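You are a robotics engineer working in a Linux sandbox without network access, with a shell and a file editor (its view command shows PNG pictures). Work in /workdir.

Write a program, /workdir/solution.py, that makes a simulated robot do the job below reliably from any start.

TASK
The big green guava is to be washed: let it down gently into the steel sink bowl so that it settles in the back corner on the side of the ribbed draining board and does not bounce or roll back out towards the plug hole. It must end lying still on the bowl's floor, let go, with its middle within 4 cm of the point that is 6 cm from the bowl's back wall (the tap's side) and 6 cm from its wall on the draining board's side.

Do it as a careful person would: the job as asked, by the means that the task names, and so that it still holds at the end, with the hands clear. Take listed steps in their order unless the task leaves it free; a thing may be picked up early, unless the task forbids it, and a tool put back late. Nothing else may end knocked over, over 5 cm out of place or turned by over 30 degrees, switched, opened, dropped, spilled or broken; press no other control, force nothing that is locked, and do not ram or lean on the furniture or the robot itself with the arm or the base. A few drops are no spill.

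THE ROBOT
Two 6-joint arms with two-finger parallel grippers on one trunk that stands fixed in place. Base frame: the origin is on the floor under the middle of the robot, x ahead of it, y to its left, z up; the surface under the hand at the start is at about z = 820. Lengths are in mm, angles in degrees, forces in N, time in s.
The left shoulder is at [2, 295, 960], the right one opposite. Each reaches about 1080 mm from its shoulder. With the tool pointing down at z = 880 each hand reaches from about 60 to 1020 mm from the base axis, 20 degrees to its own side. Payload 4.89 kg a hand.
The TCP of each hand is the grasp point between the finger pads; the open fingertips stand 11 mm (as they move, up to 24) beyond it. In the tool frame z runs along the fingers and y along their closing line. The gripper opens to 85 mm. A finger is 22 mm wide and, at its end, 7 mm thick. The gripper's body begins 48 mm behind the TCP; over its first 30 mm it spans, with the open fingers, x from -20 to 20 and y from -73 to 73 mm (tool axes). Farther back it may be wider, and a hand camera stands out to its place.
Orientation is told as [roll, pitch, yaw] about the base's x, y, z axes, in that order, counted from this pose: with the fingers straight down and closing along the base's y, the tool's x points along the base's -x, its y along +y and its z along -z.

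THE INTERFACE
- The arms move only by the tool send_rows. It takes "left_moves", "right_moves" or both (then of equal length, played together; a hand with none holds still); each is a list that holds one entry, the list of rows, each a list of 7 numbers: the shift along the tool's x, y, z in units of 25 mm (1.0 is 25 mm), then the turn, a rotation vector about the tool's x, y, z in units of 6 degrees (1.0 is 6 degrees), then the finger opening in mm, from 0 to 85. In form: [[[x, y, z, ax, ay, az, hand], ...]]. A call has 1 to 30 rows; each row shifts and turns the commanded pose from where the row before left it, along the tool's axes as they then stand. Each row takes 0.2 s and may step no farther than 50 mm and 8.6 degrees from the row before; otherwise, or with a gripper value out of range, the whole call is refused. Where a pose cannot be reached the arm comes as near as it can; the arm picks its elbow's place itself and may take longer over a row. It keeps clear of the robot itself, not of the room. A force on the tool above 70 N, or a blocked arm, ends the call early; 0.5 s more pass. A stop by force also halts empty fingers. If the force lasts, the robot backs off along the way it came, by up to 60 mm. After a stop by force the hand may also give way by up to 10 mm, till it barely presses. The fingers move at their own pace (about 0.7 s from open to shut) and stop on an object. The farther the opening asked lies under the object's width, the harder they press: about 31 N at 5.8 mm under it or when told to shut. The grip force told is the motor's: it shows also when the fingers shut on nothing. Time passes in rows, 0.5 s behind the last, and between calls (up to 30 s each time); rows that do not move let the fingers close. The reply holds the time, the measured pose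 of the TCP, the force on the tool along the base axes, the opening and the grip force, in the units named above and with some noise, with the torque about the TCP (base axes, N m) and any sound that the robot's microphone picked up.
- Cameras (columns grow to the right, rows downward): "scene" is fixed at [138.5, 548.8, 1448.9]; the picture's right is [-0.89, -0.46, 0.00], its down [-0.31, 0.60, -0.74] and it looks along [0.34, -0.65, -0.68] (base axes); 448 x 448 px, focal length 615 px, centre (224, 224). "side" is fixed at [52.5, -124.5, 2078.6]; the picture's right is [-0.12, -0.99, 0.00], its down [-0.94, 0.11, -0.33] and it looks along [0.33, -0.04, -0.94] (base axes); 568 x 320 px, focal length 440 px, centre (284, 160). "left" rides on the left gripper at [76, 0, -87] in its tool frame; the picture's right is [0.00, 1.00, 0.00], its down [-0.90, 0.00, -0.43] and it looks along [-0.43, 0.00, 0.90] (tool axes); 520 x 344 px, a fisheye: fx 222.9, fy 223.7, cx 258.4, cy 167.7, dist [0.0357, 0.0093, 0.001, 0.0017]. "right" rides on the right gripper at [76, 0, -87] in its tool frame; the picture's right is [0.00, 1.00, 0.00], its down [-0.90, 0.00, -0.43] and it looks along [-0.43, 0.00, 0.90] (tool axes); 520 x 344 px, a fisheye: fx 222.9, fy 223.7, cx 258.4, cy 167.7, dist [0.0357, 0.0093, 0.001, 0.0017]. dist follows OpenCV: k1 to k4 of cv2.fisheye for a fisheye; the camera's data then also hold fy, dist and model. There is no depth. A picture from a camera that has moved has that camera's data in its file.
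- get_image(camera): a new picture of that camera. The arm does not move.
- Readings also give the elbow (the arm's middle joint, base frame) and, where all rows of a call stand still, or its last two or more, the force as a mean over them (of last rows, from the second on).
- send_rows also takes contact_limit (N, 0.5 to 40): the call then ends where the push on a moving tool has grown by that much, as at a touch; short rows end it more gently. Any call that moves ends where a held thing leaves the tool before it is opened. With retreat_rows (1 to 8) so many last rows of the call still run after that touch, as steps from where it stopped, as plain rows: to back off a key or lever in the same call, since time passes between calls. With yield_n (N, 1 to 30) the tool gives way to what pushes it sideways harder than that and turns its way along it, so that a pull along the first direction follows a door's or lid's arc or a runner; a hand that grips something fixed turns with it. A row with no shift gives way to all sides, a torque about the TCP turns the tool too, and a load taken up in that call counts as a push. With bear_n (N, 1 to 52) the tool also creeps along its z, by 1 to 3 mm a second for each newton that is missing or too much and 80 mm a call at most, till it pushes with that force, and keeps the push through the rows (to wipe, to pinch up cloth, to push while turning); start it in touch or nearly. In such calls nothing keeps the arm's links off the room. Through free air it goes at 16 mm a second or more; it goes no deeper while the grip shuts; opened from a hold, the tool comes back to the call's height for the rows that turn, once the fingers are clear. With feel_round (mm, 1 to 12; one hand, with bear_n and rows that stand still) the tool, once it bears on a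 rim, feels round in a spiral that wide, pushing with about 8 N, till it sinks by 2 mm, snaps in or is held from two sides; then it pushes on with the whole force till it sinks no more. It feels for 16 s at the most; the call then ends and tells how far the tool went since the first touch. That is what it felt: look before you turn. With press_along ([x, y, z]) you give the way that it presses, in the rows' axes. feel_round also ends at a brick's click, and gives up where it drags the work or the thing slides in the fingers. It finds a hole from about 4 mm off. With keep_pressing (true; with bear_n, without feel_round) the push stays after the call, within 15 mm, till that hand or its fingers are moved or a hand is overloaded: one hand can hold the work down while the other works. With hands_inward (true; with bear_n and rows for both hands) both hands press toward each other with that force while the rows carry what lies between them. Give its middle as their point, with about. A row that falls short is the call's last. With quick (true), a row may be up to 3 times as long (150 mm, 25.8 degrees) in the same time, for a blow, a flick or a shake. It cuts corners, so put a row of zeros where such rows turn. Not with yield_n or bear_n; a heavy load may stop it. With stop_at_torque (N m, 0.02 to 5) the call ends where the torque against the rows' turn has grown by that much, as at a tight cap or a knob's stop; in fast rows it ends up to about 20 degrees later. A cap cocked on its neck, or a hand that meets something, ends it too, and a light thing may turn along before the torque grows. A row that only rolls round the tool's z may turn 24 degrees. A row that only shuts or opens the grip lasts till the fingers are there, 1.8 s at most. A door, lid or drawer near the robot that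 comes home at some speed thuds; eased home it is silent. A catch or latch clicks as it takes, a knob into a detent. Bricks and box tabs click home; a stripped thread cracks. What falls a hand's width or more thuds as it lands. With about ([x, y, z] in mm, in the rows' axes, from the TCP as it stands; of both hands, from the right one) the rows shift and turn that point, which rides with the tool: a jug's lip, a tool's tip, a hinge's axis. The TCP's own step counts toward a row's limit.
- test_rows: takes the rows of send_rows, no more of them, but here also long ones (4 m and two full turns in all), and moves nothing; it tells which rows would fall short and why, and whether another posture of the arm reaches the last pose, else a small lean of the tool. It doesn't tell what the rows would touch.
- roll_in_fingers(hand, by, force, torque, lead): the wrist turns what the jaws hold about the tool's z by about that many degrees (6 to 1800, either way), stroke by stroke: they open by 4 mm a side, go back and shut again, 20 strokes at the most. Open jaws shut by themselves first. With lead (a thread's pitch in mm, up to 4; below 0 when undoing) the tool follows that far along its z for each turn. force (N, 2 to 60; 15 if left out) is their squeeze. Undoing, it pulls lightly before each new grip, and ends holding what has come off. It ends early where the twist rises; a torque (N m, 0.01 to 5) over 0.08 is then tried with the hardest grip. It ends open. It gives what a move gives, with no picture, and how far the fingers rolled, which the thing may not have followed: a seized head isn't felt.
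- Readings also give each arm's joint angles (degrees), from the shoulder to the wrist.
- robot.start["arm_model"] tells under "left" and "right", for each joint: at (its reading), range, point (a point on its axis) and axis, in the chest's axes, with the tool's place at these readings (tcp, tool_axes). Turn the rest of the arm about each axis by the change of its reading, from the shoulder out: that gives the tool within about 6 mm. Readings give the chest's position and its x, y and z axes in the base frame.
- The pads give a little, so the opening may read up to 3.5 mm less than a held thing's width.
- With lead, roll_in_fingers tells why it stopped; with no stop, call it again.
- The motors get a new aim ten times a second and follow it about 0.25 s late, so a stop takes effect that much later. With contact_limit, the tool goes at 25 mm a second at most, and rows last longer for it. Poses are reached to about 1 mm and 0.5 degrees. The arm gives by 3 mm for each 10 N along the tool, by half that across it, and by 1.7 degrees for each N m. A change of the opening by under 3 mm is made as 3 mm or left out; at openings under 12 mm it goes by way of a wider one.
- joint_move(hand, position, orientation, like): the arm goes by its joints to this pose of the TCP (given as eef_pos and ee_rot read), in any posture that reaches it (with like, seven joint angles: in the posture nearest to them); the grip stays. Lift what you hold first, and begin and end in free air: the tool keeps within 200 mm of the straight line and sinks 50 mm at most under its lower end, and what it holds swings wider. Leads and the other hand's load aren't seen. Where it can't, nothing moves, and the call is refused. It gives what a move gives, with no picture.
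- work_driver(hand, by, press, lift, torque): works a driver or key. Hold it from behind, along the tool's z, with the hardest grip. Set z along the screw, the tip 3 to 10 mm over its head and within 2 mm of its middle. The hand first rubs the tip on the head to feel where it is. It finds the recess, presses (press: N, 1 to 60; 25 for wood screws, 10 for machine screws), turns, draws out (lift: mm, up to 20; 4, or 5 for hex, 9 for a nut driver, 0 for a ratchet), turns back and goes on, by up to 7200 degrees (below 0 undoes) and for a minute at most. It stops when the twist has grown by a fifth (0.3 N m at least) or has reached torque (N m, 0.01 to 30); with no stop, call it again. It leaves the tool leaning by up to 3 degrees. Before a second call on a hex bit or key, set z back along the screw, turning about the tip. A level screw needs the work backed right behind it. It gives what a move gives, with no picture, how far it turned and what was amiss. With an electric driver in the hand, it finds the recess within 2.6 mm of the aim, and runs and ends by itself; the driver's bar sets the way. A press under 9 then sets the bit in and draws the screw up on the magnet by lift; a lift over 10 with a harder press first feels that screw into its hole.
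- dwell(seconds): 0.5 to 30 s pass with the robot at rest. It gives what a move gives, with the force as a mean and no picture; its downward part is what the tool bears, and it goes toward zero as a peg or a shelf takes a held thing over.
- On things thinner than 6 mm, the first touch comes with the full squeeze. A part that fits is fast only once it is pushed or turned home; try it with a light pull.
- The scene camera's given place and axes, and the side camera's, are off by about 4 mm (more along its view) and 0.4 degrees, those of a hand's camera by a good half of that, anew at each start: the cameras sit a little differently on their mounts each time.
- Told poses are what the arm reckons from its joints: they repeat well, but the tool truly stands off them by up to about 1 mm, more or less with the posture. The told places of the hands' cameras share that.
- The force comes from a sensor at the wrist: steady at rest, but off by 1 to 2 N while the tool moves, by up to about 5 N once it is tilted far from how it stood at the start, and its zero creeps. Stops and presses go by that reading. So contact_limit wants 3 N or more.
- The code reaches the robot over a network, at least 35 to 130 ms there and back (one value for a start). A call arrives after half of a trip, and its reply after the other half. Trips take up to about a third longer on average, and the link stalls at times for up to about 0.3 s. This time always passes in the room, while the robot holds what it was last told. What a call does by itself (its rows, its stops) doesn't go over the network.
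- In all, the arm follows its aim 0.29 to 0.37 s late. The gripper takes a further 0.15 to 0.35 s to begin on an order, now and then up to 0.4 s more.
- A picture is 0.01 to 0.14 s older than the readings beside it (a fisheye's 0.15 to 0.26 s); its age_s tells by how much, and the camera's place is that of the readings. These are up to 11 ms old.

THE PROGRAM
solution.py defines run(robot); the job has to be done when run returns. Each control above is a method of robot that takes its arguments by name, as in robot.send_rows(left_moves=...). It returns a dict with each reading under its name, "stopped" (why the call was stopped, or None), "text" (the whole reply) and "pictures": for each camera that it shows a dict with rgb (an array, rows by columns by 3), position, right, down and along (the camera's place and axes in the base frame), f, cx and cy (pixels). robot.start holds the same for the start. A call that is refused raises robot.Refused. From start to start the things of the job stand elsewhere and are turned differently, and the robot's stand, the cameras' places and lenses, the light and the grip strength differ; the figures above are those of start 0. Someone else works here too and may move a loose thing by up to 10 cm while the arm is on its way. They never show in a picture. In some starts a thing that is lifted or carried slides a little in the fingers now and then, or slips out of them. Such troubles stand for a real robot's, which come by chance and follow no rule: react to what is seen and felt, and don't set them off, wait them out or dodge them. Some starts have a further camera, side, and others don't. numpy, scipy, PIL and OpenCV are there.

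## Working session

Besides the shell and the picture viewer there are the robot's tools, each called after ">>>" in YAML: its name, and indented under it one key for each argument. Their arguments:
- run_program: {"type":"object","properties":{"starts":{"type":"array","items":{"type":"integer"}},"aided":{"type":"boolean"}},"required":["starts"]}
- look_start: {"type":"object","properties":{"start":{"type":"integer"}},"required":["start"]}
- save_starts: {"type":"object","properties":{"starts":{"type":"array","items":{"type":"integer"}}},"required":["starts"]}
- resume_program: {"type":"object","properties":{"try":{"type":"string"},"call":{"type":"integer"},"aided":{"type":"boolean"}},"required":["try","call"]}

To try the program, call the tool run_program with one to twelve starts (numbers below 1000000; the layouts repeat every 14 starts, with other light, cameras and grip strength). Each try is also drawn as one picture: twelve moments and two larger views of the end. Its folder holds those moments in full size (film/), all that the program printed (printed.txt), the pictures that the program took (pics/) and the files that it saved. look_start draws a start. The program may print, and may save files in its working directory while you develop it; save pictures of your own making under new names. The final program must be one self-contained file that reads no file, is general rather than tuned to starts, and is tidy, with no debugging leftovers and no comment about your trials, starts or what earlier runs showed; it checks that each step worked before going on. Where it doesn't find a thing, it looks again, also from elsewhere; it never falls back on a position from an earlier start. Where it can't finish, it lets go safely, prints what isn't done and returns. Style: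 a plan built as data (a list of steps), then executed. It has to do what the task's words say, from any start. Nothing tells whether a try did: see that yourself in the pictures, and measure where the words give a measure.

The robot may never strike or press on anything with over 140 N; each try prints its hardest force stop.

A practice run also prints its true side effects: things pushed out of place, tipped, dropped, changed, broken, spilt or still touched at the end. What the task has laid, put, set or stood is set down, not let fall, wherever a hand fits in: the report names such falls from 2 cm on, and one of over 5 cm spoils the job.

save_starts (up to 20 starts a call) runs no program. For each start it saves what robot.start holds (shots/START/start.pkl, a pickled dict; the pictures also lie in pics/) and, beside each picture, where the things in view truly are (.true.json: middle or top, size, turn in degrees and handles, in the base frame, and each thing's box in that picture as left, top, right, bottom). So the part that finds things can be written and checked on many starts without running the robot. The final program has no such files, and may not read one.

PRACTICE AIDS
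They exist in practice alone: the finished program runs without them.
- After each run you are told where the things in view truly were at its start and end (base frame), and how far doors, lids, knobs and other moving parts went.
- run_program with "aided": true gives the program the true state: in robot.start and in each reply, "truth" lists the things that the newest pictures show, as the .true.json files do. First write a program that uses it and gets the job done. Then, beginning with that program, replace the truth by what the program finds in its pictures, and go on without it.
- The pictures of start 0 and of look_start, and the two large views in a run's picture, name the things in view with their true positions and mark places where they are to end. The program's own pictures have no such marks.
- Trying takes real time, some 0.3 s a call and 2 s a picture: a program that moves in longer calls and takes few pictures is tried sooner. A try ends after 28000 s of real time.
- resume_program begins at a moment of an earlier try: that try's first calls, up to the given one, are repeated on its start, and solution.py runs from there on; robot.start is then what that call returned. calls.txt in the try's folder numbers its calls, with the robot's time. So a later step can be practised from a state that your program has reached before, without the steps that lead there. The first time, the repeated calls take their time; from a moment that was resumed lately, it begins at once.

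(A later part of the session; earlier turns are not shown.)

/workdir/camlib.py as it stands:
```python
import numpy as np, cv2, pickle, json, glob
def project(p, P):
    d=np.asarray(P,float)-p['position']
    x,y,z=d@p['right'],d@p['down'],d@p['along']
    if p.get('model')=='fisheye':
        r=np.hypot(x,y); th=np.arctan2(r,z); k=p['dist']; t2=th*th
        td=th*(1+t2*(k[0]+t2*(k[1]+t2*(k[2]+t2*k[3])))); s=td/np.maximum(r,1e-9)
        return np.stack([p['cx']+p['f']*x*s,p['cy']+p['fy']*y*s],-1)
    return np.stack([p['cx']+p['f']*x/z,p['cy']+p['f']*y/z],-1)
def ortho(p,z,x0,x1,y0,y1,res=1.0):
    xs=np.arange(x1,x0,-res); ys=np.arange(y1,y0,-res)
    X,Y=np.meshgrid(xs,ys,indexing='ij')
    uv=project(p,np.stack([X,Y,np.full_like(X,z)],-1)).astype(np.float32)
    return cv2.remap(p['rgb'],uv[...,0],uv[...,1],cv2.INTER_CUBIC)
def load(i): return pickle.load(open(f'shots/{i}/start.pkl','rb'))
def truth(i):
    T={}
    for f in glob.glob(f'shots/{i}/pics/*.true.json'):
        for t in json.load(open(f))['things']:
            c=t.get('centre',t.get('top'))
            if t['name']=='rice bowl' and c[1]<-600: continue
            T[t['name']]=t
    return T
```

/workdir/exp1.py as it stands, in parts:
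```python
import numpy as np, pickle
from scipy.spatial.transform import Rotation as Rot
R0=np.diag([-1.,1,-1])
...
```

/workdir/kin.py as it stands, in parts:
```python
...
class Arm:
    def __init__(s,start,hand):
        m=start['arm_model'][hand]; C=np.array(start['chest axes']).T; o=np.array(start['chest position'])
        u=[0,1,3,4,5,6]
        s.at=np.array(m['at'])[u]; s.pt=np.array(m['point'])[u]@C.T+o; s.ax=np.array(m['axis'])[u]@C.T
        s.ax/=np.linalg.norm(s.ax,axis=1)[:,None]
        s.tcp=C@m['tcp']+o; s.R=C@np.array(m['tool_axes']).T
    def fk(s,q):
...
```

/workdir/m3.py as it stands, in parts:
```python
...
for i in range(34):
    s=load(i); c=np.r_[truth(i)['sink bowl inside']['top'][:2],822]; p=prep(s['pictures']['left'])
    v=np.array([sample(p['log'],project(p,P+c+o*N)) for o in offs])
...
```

View /workdir/a.png

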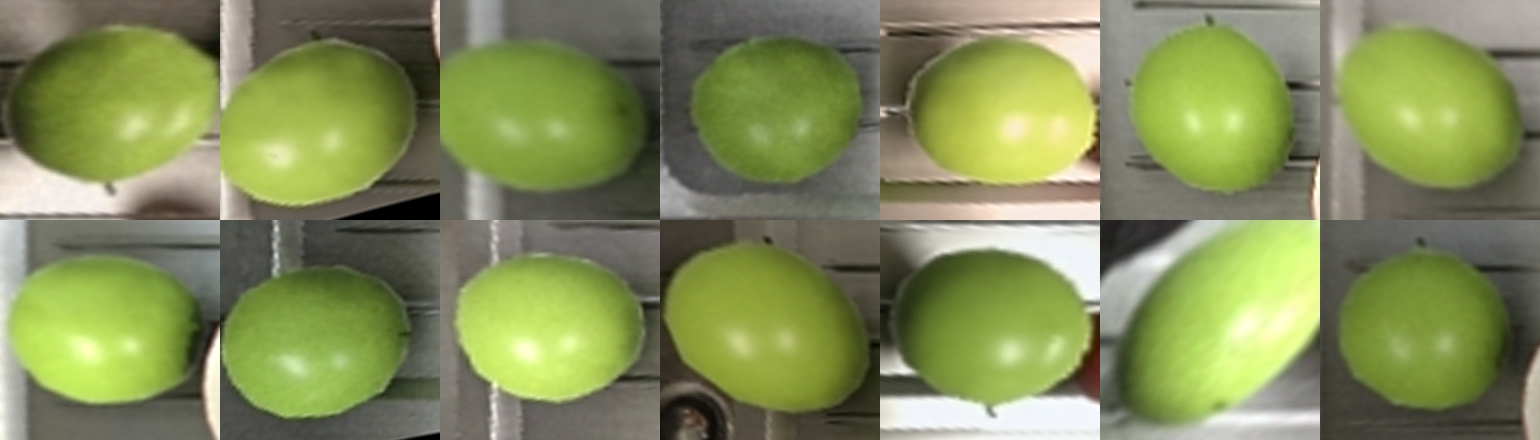

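```bash
cd /workdir; cat > solution.py <<'E'
"""Lower the guava into the sink bowl's back corner beside the draining board.

The hand cameras find the bowl and the guava. The right hand takes the guava with the
wrist leaning, so that the fingers fit into the corner, and lowers it until it feels the floor.

Units are mm, degrees, N and s. Everything is planned in the sink's frame: the origin is the
middle of the bowl at the height of its rim, x points to the tap, y away from the draining
board, z up. A pose is [x, y, z, yaw, lean]; lean tips the wrist towards the hand's camera.
"""
import itertools
from collections import namedtuple

import cv2
import numpy as np
from scipy.spatial.transform import Rotation

# The sink unit, in its own frame.
RIM_HALF = np.array([185.0, 215.0])
FLOOR_HALF = np.array([173.0, 202.5])
EDGE_ROUNDING = 2.0                      # the edges show this far inside the walls
CORNER_RADIUS = 45.0
DEPTH = 170.0
COUNTER_Z = 822.0                        # roughly, in the base frame; the fit corrects it
WORKTOP = ((-290.0, 290.0), (-680.0, 290.0))
KITCHEN_WALL_X = 335.0
TAP_TUBES = (
    ([(235, 0, 0), (235, 0, 253), (207, 0, 320), (140, 0, 348), (73, 0, 320), (45, 0, 253),
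      (45, 0, 205)], 14.0),
    ([(235, 0, 0), (235, 0, 70), (235, -50, 50), (235, -68, 150)], 22.0),
)

# The guava and its goal.
GUAVA_RADIUS = 36.0
ON_TOP_Z = 31.0
ON_FLOOR_Z = 35.0 - DEPTH
GOAL = np.array([RIM_HALF[0] - 60.0, 60.0 - RIM_HALF[1], ON_FLOOR_Z])
GOAL_TOLERANCE = 25.0                    # leaves room for the cameras' error within 40 mm

# The hands.
OPEN, SQUEEZE = 85.0, 58.0
HELD_WIDTHS = (62.0, 82.0)
CORNER_YAW, CORNER_LEAN = -45.0, 15.0
STANDOFF = 65.0
TOUCH = 4.0
TRAVEL_Z = 65.0
FRONT_LANE_X = -85.0                     # an upright hand passes in front of the spout here
SNUG, ROOMY = 5.0, 12.0                  # least and wanted clearance
PARKING = np.array([-150.0, 330.0, 290.0, 0.0, 0.0])
LOOKOUTS = (
    np.array([-50.0, -130.0, 220.0, 0.0, 0.0]),
    np.array([20.0, -340.0, 240.0, 0.0, 0.0]),
    np.array([-90.0, 60.0, 200.0, 0.0, 0.0]),
    np.array([-120.0, -420.0, 260.0, 0.0, 0.0]),
)
MAX_SETBACKS = 8

TOOL_DOWN = np.diag([-1.0, 1.0, -1.0])


class Setback(Exception):
    """A step's check failed; the plan goes back and tries again."""


# ---------------------------------------------------------------- geometry

def unit(vectors):
    return vectors / np.linalg.norm(vectors, axis=-1, keepdims=True)


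def about_z(degrees):
    return Rotation.from_rotvec(np.multiply.outer(np.radians(degrees), [0, 0, 1])).as_matrix()


def tool_axes(poses):
    angles = np.stack([-poses[..., 4], poses[..., 3]], axis=-1)
    return Rotation.from_euler("yz", angles, degrees=True).as_matrix() @ TOOL_DOWN


def shifted(pose, offset):
    return pose + np.r_[offset, 0.0, 0.0]


def backed_off(pose, distance):
    return shifted(pose, -distance * tool_axes(pose)[:, 2])


def raised(pose, height):
    return shifted(pose, [0.0, 0.0, max(0.0, height - pose[2])])


def subdivide(way, step, turn=6.0):
    """Points or poses along a polyline, without its first one."""
    pieces = []
    for a, b in itertools.pairwise(np.asarray(way, float)):
        count = max(np.linalg.norm((b - a)[:3]) / step, np.linalg.norm((b - a)[3:]) / turn)
        pieces.extend(np.linspace(a, b, int(np.ceil(count)) + 1)[1:])
    return np.array(pieces or [way[-1]], float)


def tube(corners, radius, step):
    """Spheres [x, y, z, radius] along a polyline."""
    centres = np.vstack([corners[0], subdivide(corners, step)])
    return np.c_[centres, np.full(len(centres), radius)]


def inside_bowl(points):
    """How far points lie inside the bowl's walls at their height (negative outside)."""
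    share = np.clip(-points[..., 2:3] / DEPTH, 0.0, 1.0)
    over = np.abs(points[..., :2]) - (RIM_HALF + share * (FLOOR_HALF - RIM_HALF) - CORNER_RADIUS)
    return (CORNER_RADIUS - np.linalg.norm(np.maximum(over, 0.0), axis=-1)
            - np.minimum(over.max(axis=-1), 0.0))


def lattice(centre, spans, steps):
    axes = [np.arange(-span, span + 1e-6, step) for span, step in zip(spans, steps)]
    return centre + np.stack(np.meshgrid(*axes, indexing="ij"), axis=-1).reshape(-1, len(axes))


def climb(score, best, stages):
    """Coarse-to-fine search; a stage is (spans, steps, width of the edge looked for)."""
    for spans, steps, reach in stages:
        candidates = lattice(best, spans, steps)
        best = candidates[score(candidates, reach).argmax()]
    return best


class Frame:
    """A level frame, given in the base frame by [x, y, z, yaw]."""

    def __init__(self, place=(0.0, 0.0, 0.0, 0.0)):
        self.place = np.array(place, float)
        self.axes = about_z(self.place[3])

    def point(self, base_point):
        return (np.asarray(base_point) - self.place[:3]) @ self.axes

    def vector(self, base_vector):
        return np.asarray(base_vector) @ self.axes


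# ---------------------------------------------------------------- seeing

class View:
    """A hand camera's picture, as brightness and guava colour at points of a frame."""

    def __init__(self, picture, frame):
        self.position = frame.point(picture["position"])
        self.axes = frame.vector([picture[name] for name in ("right", "down", "along")]).T
        self.focal = np.array([picture["f"], picture["fy"]])
        self.centre = np.array([picture["cx"], picture["cy"]])
        self.distortion = np.r_[np.asarray(picture["dist"])[::-1], 1.0]
        rgb = cv2.GaussianBlur(np.asarray(picture["rgb"], np.float32), (0, 0), 0.8)
        midtones = rgb[(rgb[..., 1] > 40) & (rgb[..., 1] < 230)]
        if len(midtones):
            rgb /= np.median(midtones / midtones[:, 1:2], axis=0).clip(0.7, 1.4)
        hue = cv2.cvtColor(rgb, cv2.COLOR_RGB2HSV)[..., 0]
        strength = (rgb[..., 1] - rgb[..., 2]) / (rgb[..., 1] + rgb[..., 2] + 10.0)
        green = np.clip(strength / 0.4, 0.0, 1.0) * np.interp(hue, [55, 68, 102, 118], [0, 1, 1, 0])
        self.green = green.astype(np.float32)
        self.bright = np.log(rgb.mean(axis=2) + 15.0).astype(np.float32)

    def read(self, layer, points):
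        """The layer's values where the points show; NaN outside the picture."""
        local = (points.reshape(-1, 3) - self.position) @ self.axes
        sideways = np.maximum(np.linalg.norm(local[:, :2], axis=1), 1e-9)
        angle = np.minimum(np.arctan2(sideways, local[:, 2]), 1.5)
        radius = angle * np.polyval(self.distortion, angle ** 2)
        pixels = self.centre + self.focal * local[:, :2] * (radius / sideways)[:, None]
        padded = np.pad(pixels, ((0, -len(pixels) % 1024), (0, 0))).astype(np.float32)
        values = cv2.remap(layer, padded.reshape(-1, 1024, 2), None, cv2.INTER_LINEAR,
                           borderMode=cv2.BORDER_CONSTANT, borderValue=np.nan)
        return values.ravel()[:len(pixels)].reshape(points.shape[:-1])


def bowl_edges():
    """Points along the straight edges of the rim and the floor, and their outward normals."""
    points, normals = [], []
    for (half, z), axis, side in itertools.product(
            ((RIM_HALF, 0.0), (FLOOR_HALF, -DEPTH)), (0, 1), (-1, 1)):
        for along in np.linspace(-1, 1, 12) * (half[1 - axis] - CORNER_RADIUS):
            normal = side * np.eye(3)[axis]
            points.append(normal * (half[axis] - EDGE_ROUNDING) + along * np.eye(3)[1 - axis]
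                          + [0, 0, z])
            normals.append(normal)
    return np.array(points), np.array(normals)


def bowl_match(view, places, reach):
    """How well the bowl's edges show in the view, for each place [x, y, z, yaw]."""
    points, normals = bowl_edges()
    probes = np.concatenate([points - reach * normals, points, points + reach * normals])
    probes = probes @ about_z(places[:, 3]).transpose(0, 2, 1) + places[:, None, :3]
    bright = view.read(view.bright, probes).reshape(len(places), 3, -1, 4)
    steps = np.nan_to_num(np.diff(bright, axis=1)).mean(axis=-1)
    return np.sqrt(np.linalg.norm(steps, axis=1)).mean(axis=-1)


def find_bowl(picture):
    """The bowl's place [x, y, z, yaw] in the base frame, or None."""
    view = View(picture, Frame())
    below = np.r_[view.position[:2] + [120.0, 0.0], COUNTER_Z, 0.0]
    places = lattice(below, (200, 240, 0, 12), (8, 8, 1, 4))
    matches = np.concatenate([bowl_match(view, part, 9.0) for part in np.array_split(places, 8)])
    stages = (((8, 8, 24, 3), (4, 4, 8, 1), 6.0),
              ((4, 4, 8, 1), (2, 2, 4, 0.5), 4.0),
              ((2, 2, 4, 0.5), (0.5, 0.5, 2, 0.25), 3.0))
    fits = []
    for _ in range(4):
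        seed = places[matches.argmax()]
        fits.append(climb(lambda p, reach: bowl_match(view, p, reach), seed, stages))
        matches[np.linalg.norm(places[:, :2] - seed[:2], axis=1) < 30.0] = 0.0
    quality = bowl_match(view, np.array(fits), 3.0)
    return fits[quality.argmax()] if quality.max() > 0.38 else None


def guava_match(view, centres, reach):
    """How well a green ball's outline shows in the view (0 to 1), for each centre."""
    towards = view.position - centres
    distance = np.linalg.norm(towards, axis=1)
    across = unit(np.cross(towards, [0.3, 1.0, 0.0]))
    upward = unit(np.cross(towards, across))
    angles = np.linspace(0, 2 * np.pi, 48, endpoint=False)[None, :, None]
    spokes = np.cos(angles) * across[:, None] + np.sin(angles) * upward[:, None]
    outline = GUAVA_RADIUS / np.sqrt(np.maximum(1 - (GUAVA_RADIUS / distance) ** 2, 0.1))
    radii = np.stack([0.55 * outline, outline - reach, outline + reach])
    rings = centres[None, :, None] + radii[:, :, None, None] * spokes
    green, bright = view.read(view.green, rings), view.read(view.bright, rings[1:])
    edge = np.maximum(green[1] - green[2], 0.0) + 0.6 * np.abs(bright[0] - bright[1])
    return np.nan_to_num(green[0] * green[1] * np.tanh(1.5 * edge)).mean(axis=1)


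def fit_guava(views, guess, height_span):
    """The centre near the guess that fits all views, and the match in the worst of them."""
    def score(centres, reach):
        return sum(guava_match(view, centres, reach) for view in views)

    stages = [((span, span, share * height_span), (step, step, 1.5 * step), reach)
              for span, share, step, reach in ((16, 1.0, 4, 6.0), (4, 0.5, 2, 4.0), (2, 0.25, 1, 3.0))]
    centre = climb(score, np.asarray(guess, float), stages)
    return centre, min(guava_match(view, centre[None], 4.0)[0] for view in views)


def find_guava(view):
    """The guava's centre, resting on the worktop or in the bowl, or None."""
    xs, ys = (np.arange(low, high, 10.0) for low, high in WORKTOP)
    seeds = np.array(list(itertools.product(xs, ys, (ON_TOP_Z, ON_FLOOR_Z))))
    room = inside_bowl(seeds)
    seeds = seeds[np.where(seeds[:, 2] > 0, room < 10.0, room > GUAVA_RADIUS - 12.0)]
    seeds = seeds[view.read(view.green, seeds) > 0.25]
    fits = [fit_guava([view], level[guava_match(view, level, 9.0).argmax()], 0.0)
            for level in (seeds[seeds[:, 2] > 0], seeds[seeds[:, 2] < 0]) if len(level)]
    centre, match = max(fits, key=lambda fit: fit[1], default=(None, 0.0))
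    return centre if match > 0.3 else None


def find_clutter(views, guava):
    """Points on the things that stand round the guava, from the parallax between the views."""
    return np.empty((0, 3))


# ---------------------------------------------------------------- keeping clear

def hand_spheres(opening):
    """The gripper, its camera and the wrist as spheres in the tool's frame."""
    pad, knuckle = opening / 2, 68.5 - 0.39 * (OPEN - opening)
    parts = [tube([(x, side * (pad + 3), 8), (x, side * (pad + 5), -12), (x, side * knuckle, -37),
                   (x, side * 63, -85)], 5.0, 9.0)
             for x, side in itertools.product((-7.5, 7.5), (-1, 1))]
    parts.append(tube([(-40, -12, -110), (-40, 12, -110)], 16.0, 12.0))
    parts.append(tube([(76, -8, -95), (76, 8, -95)], 23.0, 16.0))
    parts.append(tube([(0, 0, -92), (0, 0, -262)], 43.0, 25.0))
    return np.vstack(parts)


class Room:
    """Tells how close the right arm comes to the sink, the tap and the things about."""

    def __init__(self, start, frame):
        model, chest = start["arm_model"]["right"], np.array(start["chest axes"])
        joints = np.flatnonzero(np.any(model["axis"], axis=1))
        self.pivots = frame.point(np.array(model["point"])[joints] @ chest + start["chest position"])
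        self.hinges = unit(frame.vector(np.array(model["axis"])[joints] @ chest))
        self.tcp = frame.point(np.array(model["tcp"]) @ chest + start["chest position"])
        self.tool_z = frame.vector(np.array(model["tool_axes"])[2] @ chest)
        self.tap = np.vstack([tube(corners, radius, 15.0) for corners, radius in TAP_TUBES])
        self.clutter = np.empty((0, 3))

    def joint_points(self, poses):
        """A point on each joint's axis, shoulder first, with the tool at the poses."""
        aim_z, turns = tool_axes(poses)[:, :, 2], np.zeros((len(poses), 5))
        for _ in range(20):
            rotation, shift = np.tile(np.eye(3), (len(poses), 1, 1)), np.zeros((len(poses), 3))
            pivots, hinges = [], []
            for pivot, hinge, turn in zip(self.pivots, self.hinges, turns.T):
                pivots.append(rotation @ pivot + shift)
                hinges.append(rotation @ hinge)
                rotation = rotation @ Rotation.from_rotvec(np.outer(turn, hinge)).as_matrix()
                shift = pivots[-1] - rotation @ pivot
            pivots, hinges = np.stack(pivots, axis=1), np.stack(hinges, axis=1)
            tcp, tool_z = rotation @ self.tcp + shift, rotation @ self.tool_z
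            miss = np.c_[poses[:, :3] - tcp, 300.0 * (aim_z - tool_z)]
            if np.abs(miss).max() < 0.5:
                break
            jacobian = np.concatenate([np.cross(hinges, tcp[:, None] - pivots),
                                       300.0 * np.cross(hinges, tool_z[:, None])], axis=2)
            change = (miss[:, None] @ np.linalg.pinv(jacobian))[:, 0]
            turns += change / np.maximum(1.0, np.abs(change).max(axis=1, keepdims=True) / 0.4)
        return pivots

    def arm_spheres(self, poses):
        """The wrist's links and the forearm as spheres, with a margin; one set for each pose."""
        elbow, forearm_end, bend = self.joint_points(poses)[:, 2:].transpose(1, 0, 2)
        wrist = poses[:, :3] - 242.0 * tool_axes(poses)[:, :, 2]
        links = ((wrist, bend, (0.4, 0.8, 1.2), 50.0),
                 (bend, forearm_end, (0.3, 0.6, 1.25), 55.0),
                 (forearm_end, elbow, (0.0,), 77.0),
                 (forearm_end, elbow, (0.15, 0.3, 0.45, 0.6, 0.8), 55.0))
        return np.stack([np.c_[a + share * (b - a), np.full(len(poses), radius)]
                         for a, b, shares, radius in links for share in shares], axis=1)

    def clearance(self, way, opening, loaded=False):
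        """The smallest gap along a way; a way of one pose gives the gap there."""
        poses = subdivide(way, 12.0)
        hand = hand_spheres(opening)
        if loaded:
            hand = np.vstack([hand, [0.0, 0.0, 0.0, GUAVA_RADIUS]])
        arm = self.arm_spheres(poses)
        centres = hand[:, :3] @ tool_axes(poses).transpose(0, 2, 1) + poses[:, None, :3]
        centres = np.concatenate([centres, arm[..., :3]], axis=1).reshape(-1, 3)
        radii = np.tile(np.r_[hand[:, 3], arm[0, :, 3]], len(poses))
        room, z = inside_bowl(centres), centres[:, 2]
        gaps = [np.where(z > 0, np.hypot(np.maximum(room, 0.0), z), np.minimum(room, z + DEPTH)),
                KITCHEN_WALL_X - centres[:, 0],
                (cdist(centres, self.tap[:, :3]) - self.tap[:, 3] - ROOMY).min(axis=1)]
        if len(self.clutter):
            above = np.maximum(z[:, None] - self.clutter[:, 2], 0.0)
            gaps.append(np.hypot(cdist(centres[:, :2], self.clutter[:, :2]), above).min(axis=1))
        return (np.min(gaps, axis=0) - radii).min()

    def freest(self, ways, opening, loaded=False):
        """The first roomy way, or else the one with the most room; and its clearance."""
        best = None, -np.inf
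        for way in ways:
            gap = self.clearance(way, opening, loaded)
            if gap > best[1] + 1.0:
                best = way, gap
            if gap >= ROOMY:
                break
        return best

    def shaft(self, low, opening, loaded=False):
        """A way from the travel height down to a pose: straight, or else beside the spout."""
        asides = [(0, 0, 0)] + [size * np.array(side) for size in (40.0, 90.0, 150.0)
                                for side in ((-1, 0, 0), (0, -1, 0), (0, 1, 0), (-0.7, -0.7, 0))]
        ways = ([raised(shifted(low, aside), TRAVEL_Z), shifted(low, aside), low] for aside in asides)
        return self.freest(ways, opening, loaded)

    def route(self, start, goal, opening, loaded=False):
        """A free way between two poses, and its clearance."""
        def ways():
            yield [start, goal]
            up = self.shaft(start, opening, loaded)[0][::-1]
            down = self.shaft(goal, opening, loaded)[0]
            for height in TRAVEL_Z + np.array([0.0, 35.0, 70.0, 130.0]):
                first, last = raised(up[-1], height), raised(down[0], height)
                lane = [np.r_[min(FRONT_LANE_X, end[0]), end[1:3], 0.0, 0.0] for end in (first, last)]
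                yield [*up, first, last, *down]
                yield [*up, first, *lane, last, *down]

        return self.freest(ways(), opening, loaded)

    def grasp(self, guava):
        """The pose that takes the guava with the most room, and its clearance.

        The corner's own attitude comes first, as it sets the guava down the way up it lay.
        """
        yaws = sorted(np.arange(-120.0, 136.0, 15.0), key=lambda yaw: abs(yaw - CORNER_YAW))
        best = None, -np.inf
        for lean, yaw in itertools.product((CORNER_LEAN, 0.0, 27.0, -CORNER_LEAN), yaws):
            pose = np.r_[guava, yaw, lean]
            ready = backed_off(pose, STANDOFF)
            gap = self.clearance([ready, pose], OPEN)
            if gap > best[1] + 2.0:
                gap = min(gap, self.shaft(ready, OPEN)[1])
            if gap > best[1] + 2.0:
                best = pose, gap
            if gap >= ROOMY:
                return pose, gap
        return best

    def landing(self, opening):
        """The pose nearest to the goal at which the hand can open, or None."""
        for outward, lean in itertools.product(np.arange(0.0, 20.0), (CORNER_LEAN, 10.0, 5.0)):
            pose = np.r_[GOAL + [-outward, outward, 0.0], CORNER_YAW, lean]
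            if self.clearance([backed_off(pose, STANDOFF), pose], opening) >= SNUG:
                return pose
        return None


# ---------------------------------------------------------------- moving

class Hands:
    """Moves the hands and takes their pictures, in the terms of a frame."""

    def __init__(self, robot):
        self.robot, self.readings, self.frame = robot, robot.start, Frame()
        self.opening = {"left": OPEN, "right": OPEN}

    def pose(self, hand="right"):
        _, pitch, yaw = self.readings[f"{hand}_ee_rot"]
        return np.r_[self.frame.point(self.readings[f"{hand}_eef_pos"]), yaw - self.frame.place[3], -pitch]

    def width(self):
        return self.readings["right_grip_width"]

    def holding(self):
        return self.opening["right"] == SQUEEZE and HELD_WIDTHS[0] < self.width() < HELD_WIDTHS[1]

    def follow(self, way, step, hand="right", **options):
        """Go through the poses at `step` mm a row; tells why the hand stopped early, if it did."""
        position = self.pose(hand)[:3]
        turned = Rotation.from_euler("xyz", self.readings[f"{hand}_ee_rot"], degrees=True)
        axes = self.frame.axes.T @ turned.as_matrix() @ TOOL_DOWN
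        poses, rows = subdivide([self.pose(hand), *way], step), []
        for pose, next_axes in zip(poses, tool_axes(poses)):
            turn = Rotation.from_matrix(axes.T @ next_axes).as_rotvec(degrees=True)
            rows.append(np.r_[(pose[:3] - position) @ axes / 25.0, turn / 6.0, self.opening[hand]].tolist())
            position, axes = pose[:3], next_axes
        for first in range(0, len(rows), 30):
            self.readings = self.robot.send_rows(**{f"{hand}_moves": [rows[first:first + 30]]}, **options)
            if self.readings["stopped"]:
                break
        print('   DBG', hand, self.readings['time'], self.pose(hand).round(1), self.readings[f'{hand}_ft_force'], self.width(), self.readings['stopped'], [l for l in self.readings['text'].split('\n') if ':' not in l or 'sound' in l])
        return self.readings["stopped"]

    def move(self, way, step=25.0, hand="right", **options):
        stopped = self.follow(way, step, hand, **options)
        if stopped:
            raise Setback(f"the {hand} hand's move ended early ({stopped})")
        if np.linalg.norm((self.pose(hand) - way[-1])[:3]) > 8.0:
            raise Setback(f"the {hand} hand fell short of its aim")

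    def grip(self, opening):
        self.opening["right"] = float(opening)
        self.readings = self.robot.send_rows(right_moves=[[[0.0] * 6 + [self.opening["right"]]] * 4])
        print('   DBG grip', opening, self.width(), self.readings['right_gripper_force'], self.readings['right_ft_force'])

    def wait(self, seconds):
        self.readings = self.robot.dwell(seconds=seconds)

    def picture(self, hand="right"):
        return self.robot.get_image(camera=hand)["pictures"][hand]

    def view(self, hand="right"):
        return View(self.picture(hand), self.frame)


# ---------------------------------------------------------------- the job

class Job:
    """The steps of the plan, with what they have found so far."""

    def __init__(self, robot):
        self.start, self.hands = robot.start, Hands(robot)
        self.room = self.guava = self.grasp = self.landing = self.release_opening = None

    def set_frame(self, place):
        self.hands.frame = Frame(place)
        self.room = Room(self.start, self.hands.frame)
        print('   DBG bowl', np.round(place, 1))

    def travel(self, goal):
        loaded = self.hands.holding()
        way, gap = self.room.route(self.hands.pose(), goal, self.hands.width(), loaded)
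        print('   DBG route', round(gap, 1), len(way))
        if gap < min(SNUG, self.room.clearance(way[:1], self.hands.width(), loaded) - 2.0):
            raise Setback("no free way for the right arm")
        self.hands.move(way[1:], step=15.0 if loaded or goal[2] < TRAVEL_Z else 25.0)

    def locate_bowl(self):
        place = find_bowl(self.hands.picture("left"))
        if place is None:
            pose = self.hands.pose("left")
            if np.linalg.norm(np.array(self.hands.readings["left_eef_pos"]) - self.start["left_eef_pos"]) < 120.0:
                self.hands.move([shifted(pose, [-45.0, 0.0, 25.0])], hand="left")
            raise Setback("the sink bowl is not in sight")
        self.set_frame(place)

    def park_left_hand(self):
        pose = self.hands.pose("left")
        in_front = np.r_[min(pose[0], PARKING[0]), pose[1], PARKING[2:]]
        self.hands.move([in_front, PARKING], hand="left")

    def confirm_bowl(self):
        for lookout in (LOOKOUTS[0], shifted(LOOKOUTS[0], [-40.0, 70.0, 20.0])):
            self.travel(lookout)
            place = find_bowl(self.hands.picture())
            print('   DBG right bowl', place)
            if place is not None and np.abs(place - self.hands.frame.place).max() < 20.0:
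                self.set_frame((place + self.hands.frame.place) / 2)
                return
        raise Setback("the right camera does not see the bowl where the left one saw it")

    def locate_guava(self):
        if self.hands.opening["right"] < OPEN:
            self.hands.grip(OPEN)
        for lookout in LOOKOUTS:
            self.travel(lookout)
            self.guava = find_guava(self.hands.view())
            print('   DBG guava', self.guava)
            if self.guava is not None:
                return
        raise Setback("the guava is not in sight")

    def inspect_guava(self):
        if self.guava[2] > 0:
            above = np.r_[self.guava[0], min(self.guava[1], -200.0), 225.0, 0.0, 0.0]
        else:
            above = np.r_[FRONT_LANE_X, np.clip(self.guava[1], -100.0, 40.0), 150.0, 0.0, 0.0]
        views = []
        for offset in ((0, 30, 0), (0, -30, 0), (-55, -30, 0)):
            self.travel(shifted(above, offset))
            views.append(self.hands.view())
        guess = find_guava(views[-1])
        if guess is None:
            raise Setback("the guava is no longer where it was seen")
        centre, match = fit_guava(views, guess, 18.0)
        print('   DBG inspect', guess, centre, match)
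        if match < 0.3 or np.linalg.norm((centre - self.guava)[:2]) > 60.0:
            raise Setback("the guava has moved")
        self.guava = centre
        if centre[2] > 0:
            self.room.clutter = find_clutter(views, centre)

    def approach_guava(self):
        self.grasp, gap = self.room.grasp(self.guava)
        print('   DBG grasp', self.grasp, gap)
        if gap < 1.0:
            raise Setback("the hand finds no room round the guava")
        self.travel(backed_off(self.grasp, STANDOFF))
        centre, match = fit_guava([self.hands.view()], self.guava, 0.0)
        print('   DBG ready', centre, match)
        if match < 0.25 or np.linalg.norm(centre - self.guava) > 10.0:
            raise Setback("the guava has moved")
        self.grasp[:3] = centre

    def take_guava(self):
        ready = backed_off(self.grasp, STANDOFF)
        stopped = self.hands.follow([backed_off(self.grasp, 50.0), self.grasp], 4.0, contact_limit=TOUCH)
        centre, match = fit_guava([self.hands.view()], self.grasp[:3], 0.0)
        print('   DBG at', centre, match)
        if not stopped and match > 0.2 and np.linalg.norm(centre - self.grasp[:3]) < 10.0:
            self.hands.grip(SQUEEZE)
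            if self.hands.holding():
                return
            self.hands.grip(OPEN)
        self.hands.move([ready], step=10.0)
        raise Setback("the guava did not come between the fingers")

    def lift_guava(self):
        self.hands.move([backed_off(self.grasp, 28.0)], step=6.0)
        self.check_hold()

    def carry_to_corner(self):
        self.release_opening = min(OPEN, self.hands.width() + 10.0)
        self.landing = self.room.landing(self.release_opening)
        print('   DBG landing', self.landing)
        if self.landing is None:
            raise Setback("the hand finds no room in the corner")
        self.travel(backed_off(self.landing, STANDOFF))
        self.check_hold()

    def lower_to_floor(self):
        """A touch above the floor's height counts only if it repeats further from the walls."""
        aim, last_touch = self.landing, np.inf
        self.hands.follow([backed_off(aim, 22.0)], 4.0, contact_limit=TOUCH)
        for _ in range(4):
            self.check_hold()
            touched = self.hands.follow([backed_off(aim, -10.0)], 1.0, contact_limit=TOUCH)
            self.check_hold()
            pose = self.hands.pose()
            if not touched:
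                break
            if pose[2] < ON_FLOOR_Z + 6.0 or abs(pose[2] - last_touch) < 1.5:
                return
            last_touch, aim = pose[2], shifted(aim, [-3.0, 3.0, 0.0])
            self.hands.move([shifted(pose, [-3.0, 3.0, 4.0])], step=2.0)
        self.hands.move([backed_off(self.landing, STANDOFF)], step=8.0)
        raise Setback("the bowl's floor was not felt")

    def let_go(self):
        self.hands.grip(self.release_opening)
        self.hands.wait(1.0)
        if self.hands.width() < self.release_opening - 3.0:
            raise Setback("the fingers did not open")
        self.hands.move([backed_off(self.hands.pose(), STANDOFF)], step=4.0)

    def check_result(self):
        self.locate_guava()
        for _ in range(4):
            self.hands.wait(2.0)
            before, self.guava = self.guava, find_guava(self.hands.view())
            if self.guava is None:
                raise Setback("the guava is not in sight")
            if np.linalg.norm(self.guava - before) < 3.0:
                break
        else:
            raise Setback("the guava does not lie still")
        miss = np.linalg.norm(self.guava - GOAL)
        if miss > GOAL_TOLERANCE:
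            raise Setback(f"the guava lies {miss:.0f} mm from its goal")
        print(f"The guava lies still in the corner, {miss:.0f} mm from its goal.")

    def check_hold(self):
        if not self.hands.holding():
            raise Setback("the guava has left the fingers")

    def withdraw(self):
        """Set down whatever is held where the hand is, let go and lift the hand clear."""
        if self.room is None:
            return
        if self.hands.holding():
            pose = self.hands.pose()
            rest = ON_FLOOR_Z if inside_bowl(pose[:3]) > GUAVA_RADIUS else ON_TOP_Z
            self.hands.follow([np.r_[pose[:2], rest - 10.0, pose[3:]]], 2.0, contact_limit=TOUCH)
            self.hands.grip(min(OPEN, self.hands.width() + 10.0))
            self.hands.follow([backed_off(self.hands.pose(), STANDOFF)], 4.0)
        self.travel(LOOKOUTS[0])


Step = namedtuple("Step", "name action retry_from")

PLAN = [
    Step("find the bowl", Job.locate_bowl, "find the bowl"),
    Step("park the left hand", Job.park_left_hand, "park the left hand"),
    Step("confirm the bowl", Job.confirm_bowl, "confirm the bowl"),
    Step("find the guava", Job.locate_guava, "find the guava"),
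    Step("inspect the guava", Job.inspect_guava, "find the guava"),
    Step("approach the guava", Job.approach_guava, "find the guava"),
    Step("take the guava", Job.take_guava, "find the guava"),
    Step("lift the guava", Job.lift_guava, "find the guava"),
    Step("carry it to the corner", Job.carry_to_corner, "find the guava"),
    Step("lower it to the floor", Job.lower_to_floor, "find the guava"),
    Step("let it go", Job.let_go, "let it go"),
    Step("check where it lies", Job.check_result, "find the guava"),
]


def run(robot):
    job, names = Job(robot), [step.name for step in PLAN]
    index = setbacks = 0
    while index < len(PLAN):
        step = PLAN[index]
        try:
            step.action(job)
            index += 1
        except (Setback, robot.Refused) as setback:
            print(f"Could not {step.name}: {setback}.")
            setbacks += 1
            if setbacks > MAX_SETBACKS:
                break
            still_held = job.hands.holding() and step.retry_from == "find the guava"
            index = names.index("carry it to the corner" if still_held else step.retry_from)
    else:
        return
    try:
        job.withdraw()
    except (Setback, robot.Refused) as setback:
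        print(f"Could not withdraw: {setback}.")
    print("Not done: " + ", ".join(names[index:]) + ".")
E
sed -i 's/^from scipy.spatial.transform import Rotation/from scipy.spatial.distance import cdist\nfrom scipy.spatial.transform import Rotation/' solution.py
cat > t1.py <<'E'
import time, solution as S
from camlib import *
np.set_printoptions(precision=1,suppress=True,linewidth=200)
E=[]
for i in range(34):
    s=load(i); T=truth(i); c=np.r_[T['sink bowl inside']['top'][:2],822,0]; t=time.time()
    b=S.find_bowl(s['pictures']['left']); t=time.time()-t
    v=S.View(s['pictures']['left'],S.Frame())
    q=S.bowl_match(v,b[None],3.)[0]; E.append(b-c)
    far=S.lattice(c,(120,120,0,0),(6,6,1,1)); far=far[np.abs(far-c)[:,:2].max(1)>20]
    out=[]
    F=S.Frame(c); g=F.point(T['guava']['centre'])
    for cam in ('left','right'):
        v2=S.View(s['pictures'][cam],F); e=S.find_guava(v2)
        out.append('None' if e is None else f'{e-g} {S.guava_match(v2,e[None],4.)[0]:.2f}')
    print(i,b-c,f'{q:.2f} {S.bowl_match(v,far,3.).max():.2f} {t:.1f}s',*out)
print(np.mean(E,0),np.std(E,0))
F=S.Frame([510,21,822,0])
for f in sorted(glob.glob('runs/002_start2/p*_right.pkl'))+sorted(glob.glob('runs/002_start2/p*_left.pkl')):
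    r=pickle.load(open(f,'rb')); cam=f[:-4].split('_')[-1]; v=S.View(r['pictures'][cam],F)
    g=F.point([t for t in r['truth'] if t['name']=='guava'][0]['centre'])
    e=S.find_guava(v); c,m=S.fit_guava([v],g+[4,-3,0],0)
    print(f[16:],g,None if e is None else e-g,c-g,round(m,2))
E
python3 t1.py
```

```text
0 [ 2.6 -1.2 -6.   0.2] 0.50 0.36 1.2s [3. 1. 0.] 0.67 [ 3. -2.  0.] 0.36
1 [-1.6  0.7  0.  -0.2] 0.54 0.40 1.1s [-2. -2.  0.] 0.52 [-7.  5.  0.] 0.66
2 [ 2.4 -4.  -4.  -0.2] 0.49 0.36 1.1s [ 3. -1.  0.] 0.60 [-4.  3.  0.] 0.74
3 [-2.9  1.2 -2.   0. ] 0.53 0.36 1.1s [-3.  2.  0.] 0.54 [ 1. -5.  0.] 0.77
4 [ 0.2 -2.2 -2.   0. ] 0.56 0.43 1.1s [-1. -4.  0.] 0.58 None
5 [-1.7 -4.2 -4.   0.5] 0.52 0.37 1.1s [-2. -6.  0.] 0.63 [-2. -4.  0.] 0.83
6 [ 3.8 -0.5 -6.   0. ] 0.52 0.35 1.0s [2. 2. 0.] 0.65 [-1. -3.  0.] 0.75
7 [-0.4 -4.1 -2.   0. ] 0.52 0.39 1.1s [-1. -4.  0.] 0.61 [ 0. -2.  0.] 0.75
8 [-2.1  2.7  0.  -0.5] 0.52 0.39 1.2s [-3.  2.  0.] 0.69 [-5.  6.  0.] 0.72
9 [-1.5  1.8 -2.   0.2] 0.45 0.33 1.1s [0. 2. 0.] 0.53 [ 1. -2.  0.] 0.65
10 [-1.1  5.   2.  -0.2] 0.52 0.39 1.1s [-2.  1.  0.] 0.77 [-2. -3.  0.] 0.82
11 [ 4.2  1.2  2.  -0.2] 0.52 0.39 1.0s [2. 2. 0.] 0.68 [0. 2. 0.] 0.85
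12 [-1.7 -1.   0.   0.2] 0.46 0.35 1.1s [ 1. -4.  0.] 0.51 [-3. -3.  0.] 0.37
13 [-6.  -2.7  4.  -0.2] 0.46 0.36 1.1s [-5. -8.  0.] 0.65 [-1.  0.  0.] 0.83
14 [ 0.4 -0.4 -4.   0. ] 0.50 0.37 1.1s [2. 1. 0.] 0.63 [-3.  0.  0.] 0.75
15 [-3.7 -2.3  2.   0. ] 0.51 0.36 1.1s [-3. -7.  0.] 0.53 [-5.  1.  0.] 0.62
16 [-2.2 -1.3 -2.   0. ] 0.52 0.38 1.1s [-3.  0.  0.] 0.64 [-4.  7.  0.] 0.67
17 [-2.9 -2.3  4.   0. ] 0.54 0.41 1.1s [-1. -6.  0.] 0.77 [-1. -5.  0.] 0.77
18 [-3.8  1.2 -2.  -0.2] 0.53 0.37 1.1s [-4.  2.  0.] 0.68 [-2.  4.  0.] 0.44
19 [ 0.  -2.5  0.   0. ] 0.49 0.37 1.1s [ 0. -5.  0.] 0.61 [-3. -5.  0.] 0.64
20 [-3.   0.1 -2.  -0.5] 0.43 0.31 1.1s [-2. -1.  0.] 0.67 [-3. -1.  0.] 0.72
21 [-0.3 -0.6  0.   0.2] 0.50 0.37 1.2s [-1. -2.  0.] 0.64 [ 0. -2.  0.] 0.82
22 [-1.3 -4.   2.  -0.5] 0.54 0.40 1.1s [-3. -7.  0.] 0.57 None
23 [-3.9 -0.5  0.   0.2] 0.45 0.34 1.1s [-3. -4.  0.] 0.52 [-3. -3.  0.] 0.64
24 [-2.2 -3.1  4.   0.2] 0.52 0.41 1.1s [  0. -10.   0.] 0.62 [-4.  0.  0.] 0.67
25 [-4.   1.8  2.   0. ] 0.53 0.36 1.1s [-3.  0.  0.] 0.59 None
26 [-0.5 -0.7 -4.   0.2] 0.49 0.37 1.1s [-3.  5.  0.] 0.59 [-2. -2.  0.] 0.41
27 [ 4.9 -2.1 -2.   0. ] 0.47 0.35 1.1s [ 5. -3.  0.] 0.58 [ 0. -1.  0.] 0.72
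28 [ 2.5 -2.3 -2.   0.2] 0.51 0.37 1.1s [ 3. -3.  0.] 0.64 [-2. -1.  0.] 0.77
29 [-1.  -0.5  2.  -0.2] 0.51 0.39 1.2s [ 0. -5.  0.] 0.51 [1. 0. 0.] 0.70
30 [-1.1 -1.3 -6.   0. ] 0.48 0.33 1.1s [-2.  2.  0.] 0.53 [-2.  1.  0.] 0.70
31 [-1.4 -2.3  0.  -0.2] 0.48 0.39 1.1s [ 0. -2.  0.] 0.62 [ 0. -4.  0.] 0.75
32 [-2.4  1.8  4.   0.5] 0.52 0.37 1.1s [-1. -3.  0.] 0.71 None
33 [ 0.2 -3.4 -2.   0. ] 0.51 0.37 1.2s [-2. -4.  0.] 0.69 [-3. -2.  0.] 0.84
[-0.9 -0.9 -0.8 -0. ] [2.5 2.1 2.9 0.3]
p03_hover_right.pkl [ -43. -309.   31.] [-3.  3.  0.] [-3.  3.  0.] 0.78
p04_pre_right.pkl [ -43. -309.   31.] [0. 1. 0.] [0. 1. 0.] 0.75
p05_pre2_right.pkl [ -43. -309.   31.] [1. 1. 0.] [1. 1. 0.] 0.64
p06_at_right.pkl [ -43. -309.   31.] [2. 1. 0.] [2. 1. 0.] 0.49
p08_lift_right.pkl [ -43. -310.   73.] None [2. 0. 0.] 0.5
p09_over_right.pkl [  69. -133.   71.] None [-2.  1.  0.] 0.78
p12_low_right.pkl [ 113. -143. -113.] None [4. 3. 0.] 0.28
p13_down_right.pkl [ 124. -151. -119.] None [8. 1. 0.] 0.25
p17_open68_right.pkl [ 126. -154. -137.] [-21.  23.   2.] [ 4. -2.  0.] 0.26
p18_open72_right.pkl [ 126. -154. -137.] [-21.  23.   2.] [-13.  17.   0.] 0.28
p19_open76_right.pkl [ 126. -154. -137.] [-21.  22.   2.] [6. 3. 0.] 0.24
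p20_open80_right.pkl [ 126. -154. -137.] [-20.  23.   2.] [-3. 12.  0.] 0.31
p21_open85_right.pkl [ 126. -154. -137.] None [-4. 14.  0.] 0.3
p22_wait_right.pkl [ 126. -154. -137.] None [-3. 13.  0.] 0.29
p23_back_right.pkl [ 126. -154. -137.] [ 0. -4.  2.] [-2.  1.  0.] 0.43
p24_back2_right.pkl [ 126. -154. -137.] [-4.  3.  2.] [-4.  2.  0.] 0.55
p25_up_right.pkl [ 126. -154. -137.] [-3.  2.  2.] [-3.  2.  0.] 0.75
p26_end_right.pkl [ 126. -154. -137.] [-4.  2.  2.] [-3.  1.  0.] 0.76
p01_sink_left.pkl [ -43. -309.   31.] [0. 0. 0.] [0. 0. 0.] 0.6
p02_park_left.pkl [ -43. -309.   31.] [ 1. -2.  0.] [ 1. -2.  0.] 0.49
p16_down_left.pkl [ 124. -151. -119.] None [-3. -6.  0.] 0.05
```

```bash
cd /workdir; cat > t2.py <<'E'
import time, solution as S
from camlib import *
np.set_printoptions(precision=1,suppress=True,linewidth=200)
for i in (2,4,5,8):
    s=load(i); T=truth(i); c=np.r_[T['sink bowl inside']['top'][:2],822,0]; F=S.Frame(c); R=S.Room(s,F)
    g=F.point(T['guava']['centre']); t=time.time()
    G,gap=R.grasp(g); L=R.landing(78.)
    print(i,'grasp',G,round(gap,1),'landing',L,R.landing(85.),R.joint_points(L[None])[0,3])
    way,gap=R.route(S.backed_off(G,28),S.backed_off(L,65),70,True); print(round(gap,1),np.array(way).tolist().__len__(), np.array(way)[1:-1].round().tolist())
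    way,gap=R.route(S.backed_off(L,65),S.LOOKOUTS[0],78); print(round(gap,1), np.array(way)[1:-1].round().tolist())
    print([round(R.clearance([l],85)) for l in S.LOOKOUTS],[ (round(R.route(a,b,85)[1]),len(R.route(a,b,85)[0])) for a,b in zip(S.LOOKOUTS,S.LOOKOUTS[1:]+S.LOOKOUTS[:1])],time.time()-t)
for i in (2,):
    s=load(i); T=truth(i); c=np.r_[T['sink bowl inside']['top'][:2],822,0]; F=S.Frame(c); R=S.Room(s,F)
    for x in (135,100,65,28,-20,-70,-135):
        out=[]
        for y in (165,110,50,0,-50,-110,-165):
            t=time.time(); G,gap=R.grasp(np.array([x,y,S.ON_FLOOR_Z])); out.append(f'{gap:4.0f}({G[3]:4.0f},{G[4]:3.0f},{time.time()-t:2.0f}s)')
        print(x,*out,flush=True)
E
python3 t2.py
```

```text
2 grasp [ -43. -309.   31.  -45.   15.] 16.3 landing [ 122. -152. -135.  -45.   15.] [ 121. -151. -135.  -45.   15.] [  27.3 -261.2   87.7]
23.2 8 [[-48.0, -304.0, 58.0, -45.0, 15.0], [-48.0, -304.0, 65.0, -45.0, 15.0], [-48.0, -304.0, 65.0, -45.0, 15.0], [110.0, -140.0, 65.0, -45.0, 15.0], [110.0, -140.0, 65.0, -45.0, 15.0], [110.0, -140.0, -72.0, -45.0, 15.0]]
21.3 []
[76, 227, 78, 247] [(80, 2), (50, 2), (72, 2), (76, 2)] 0.10474205017089844
4 grasp [-136. -311.   31.  -45.   15.] 16.3 landing [ 122. -152. -135.  -45.   15.] [ 121. -151. -135.  -45.   15.] [  49.3 -266.6   91. ]
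23.2 8 [[-141.0, -306.0, 58.0, -45.0, 15.0], [-141.0, -306.0, 65.0, -45.0, 15.0], [-141.0, -306.0, 65.0, -45.0, 15.0], [110.0, -140.0, 65.0, -45.0, 15.0], [110.0, -140.0, 65.0, -45.0, 15.0], [110.0, -140.0, -72.0, -45.0, 15.0]]
21.3 []
[76, 227, 78, 247] [(80, 2), (50, 2), (72, 2), (76, 2)] 0.08694887161254883
5 grasp [   9. -332.   31.  -45.   15.] 16.3 landing [ 122. -152. -135.  -45.   15.] [ 121. -151. -135.  -45.   15.] [  23.5 -259.6   86.9]
23.2 8 [[4.0, -327.0, 58.0, -45.0, 15.0], [4.0, -327.0, 65.0, -45.0, 15.0], [4.0, -327.0, 65.0, -45.0, 15.0], [110.0, -140.0, 65.0, -45.0, 15.0], [110.0, -140.0, 65.0, -45.0, 15.0], [110.0, -140.0, -72.0, -45.0, 15.0]]
21.3 []
[76, 227, 78, 247] [(80, 2), (50, 2), (72, 2), (76, 2)] 0.0839998722076416
8 grasp [-150. -282.   31.  -45.   15.] 16.3 landing [ 122. -152. -135.  -45.   15.] [ 121. -151. -135.  -45.   15.] [  44.3 -265.6   90.3]
23.2 8 [[-155.0, -277.0, 58.0, -45.0, 15.0], [-155.0, -277.0, 65.0, -45.0, 15.0], [-155.0, -277.0, 65.0, -45.0, 15.0], [110.0, -140.0, 65.0, -45.0, 15.0], [110.0, -140.0, 65.0, -45.0, 15.0], [110.0, -140.0, -72.0, -45.0, 15.0]]
21.3 []
[76, 227, 78, 247] [(80, 2), (50, 2), (72, 2), (76, 2)] 0.09840607643127441
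135   -5(  45, 27, 1s)   16(   0, 27, 0s)   13( -15, 27, 0s)   13( -15, 27, 0s)   -4(  15, 15, 0s)    4( -30, 15, 0s)   -9( -45, 15, 0s)
100    3(  90, 27, 1s)   12(   0, 27, 0s)   19( -15, 27, 0s)   19( -30, 27, 0s)   19( -45, 27, 0s)   19( -45,  0, 0s)    8( -75, 15, 0s)
65    3(  60, 27, 1s)   18(  30, 15, 0s)   19( -15, 15, 0s)   18( 105, 15, 0s)   13(  90, 15, 0s)   22( -45,  0, 0s)   14( -75, 15, 0s)
28    8(  75, 27, 1s)   20(  15, 15, 0s)   15( -30, 15, 0s)   20( -45, 15, 0s)   12( -45, 15, 0s)   14( -45, 15, 0s)   14( -75, 15, 0s)
-20   14(  75, 15, 0s)   16( -30, 15, 0s)   15( -45, 15, 0s)   20( -45, 15, 0s)   20( -45, 15, 0s)   15( -45, 15, 0s)   14( -75, 15, 0s)
-70   14(  75, 15, 0s)   19(  60, 15, 0s)   20( -60, 15, 0s)   20( -60, 15, 0s)   20( -60, 15, 0s)   20( -60, 15, 0s)   14( -75, 15, 0s)
-135   -5( 135, 27, 1s)   -4( 135, 27, 0s)   -4( 135, 27, 0s)   -4( 135, 27, 0s)   -4( 135, 27, 0s)   -9( 135, 15, 0s)  -16(-120, 27, 0s)
```

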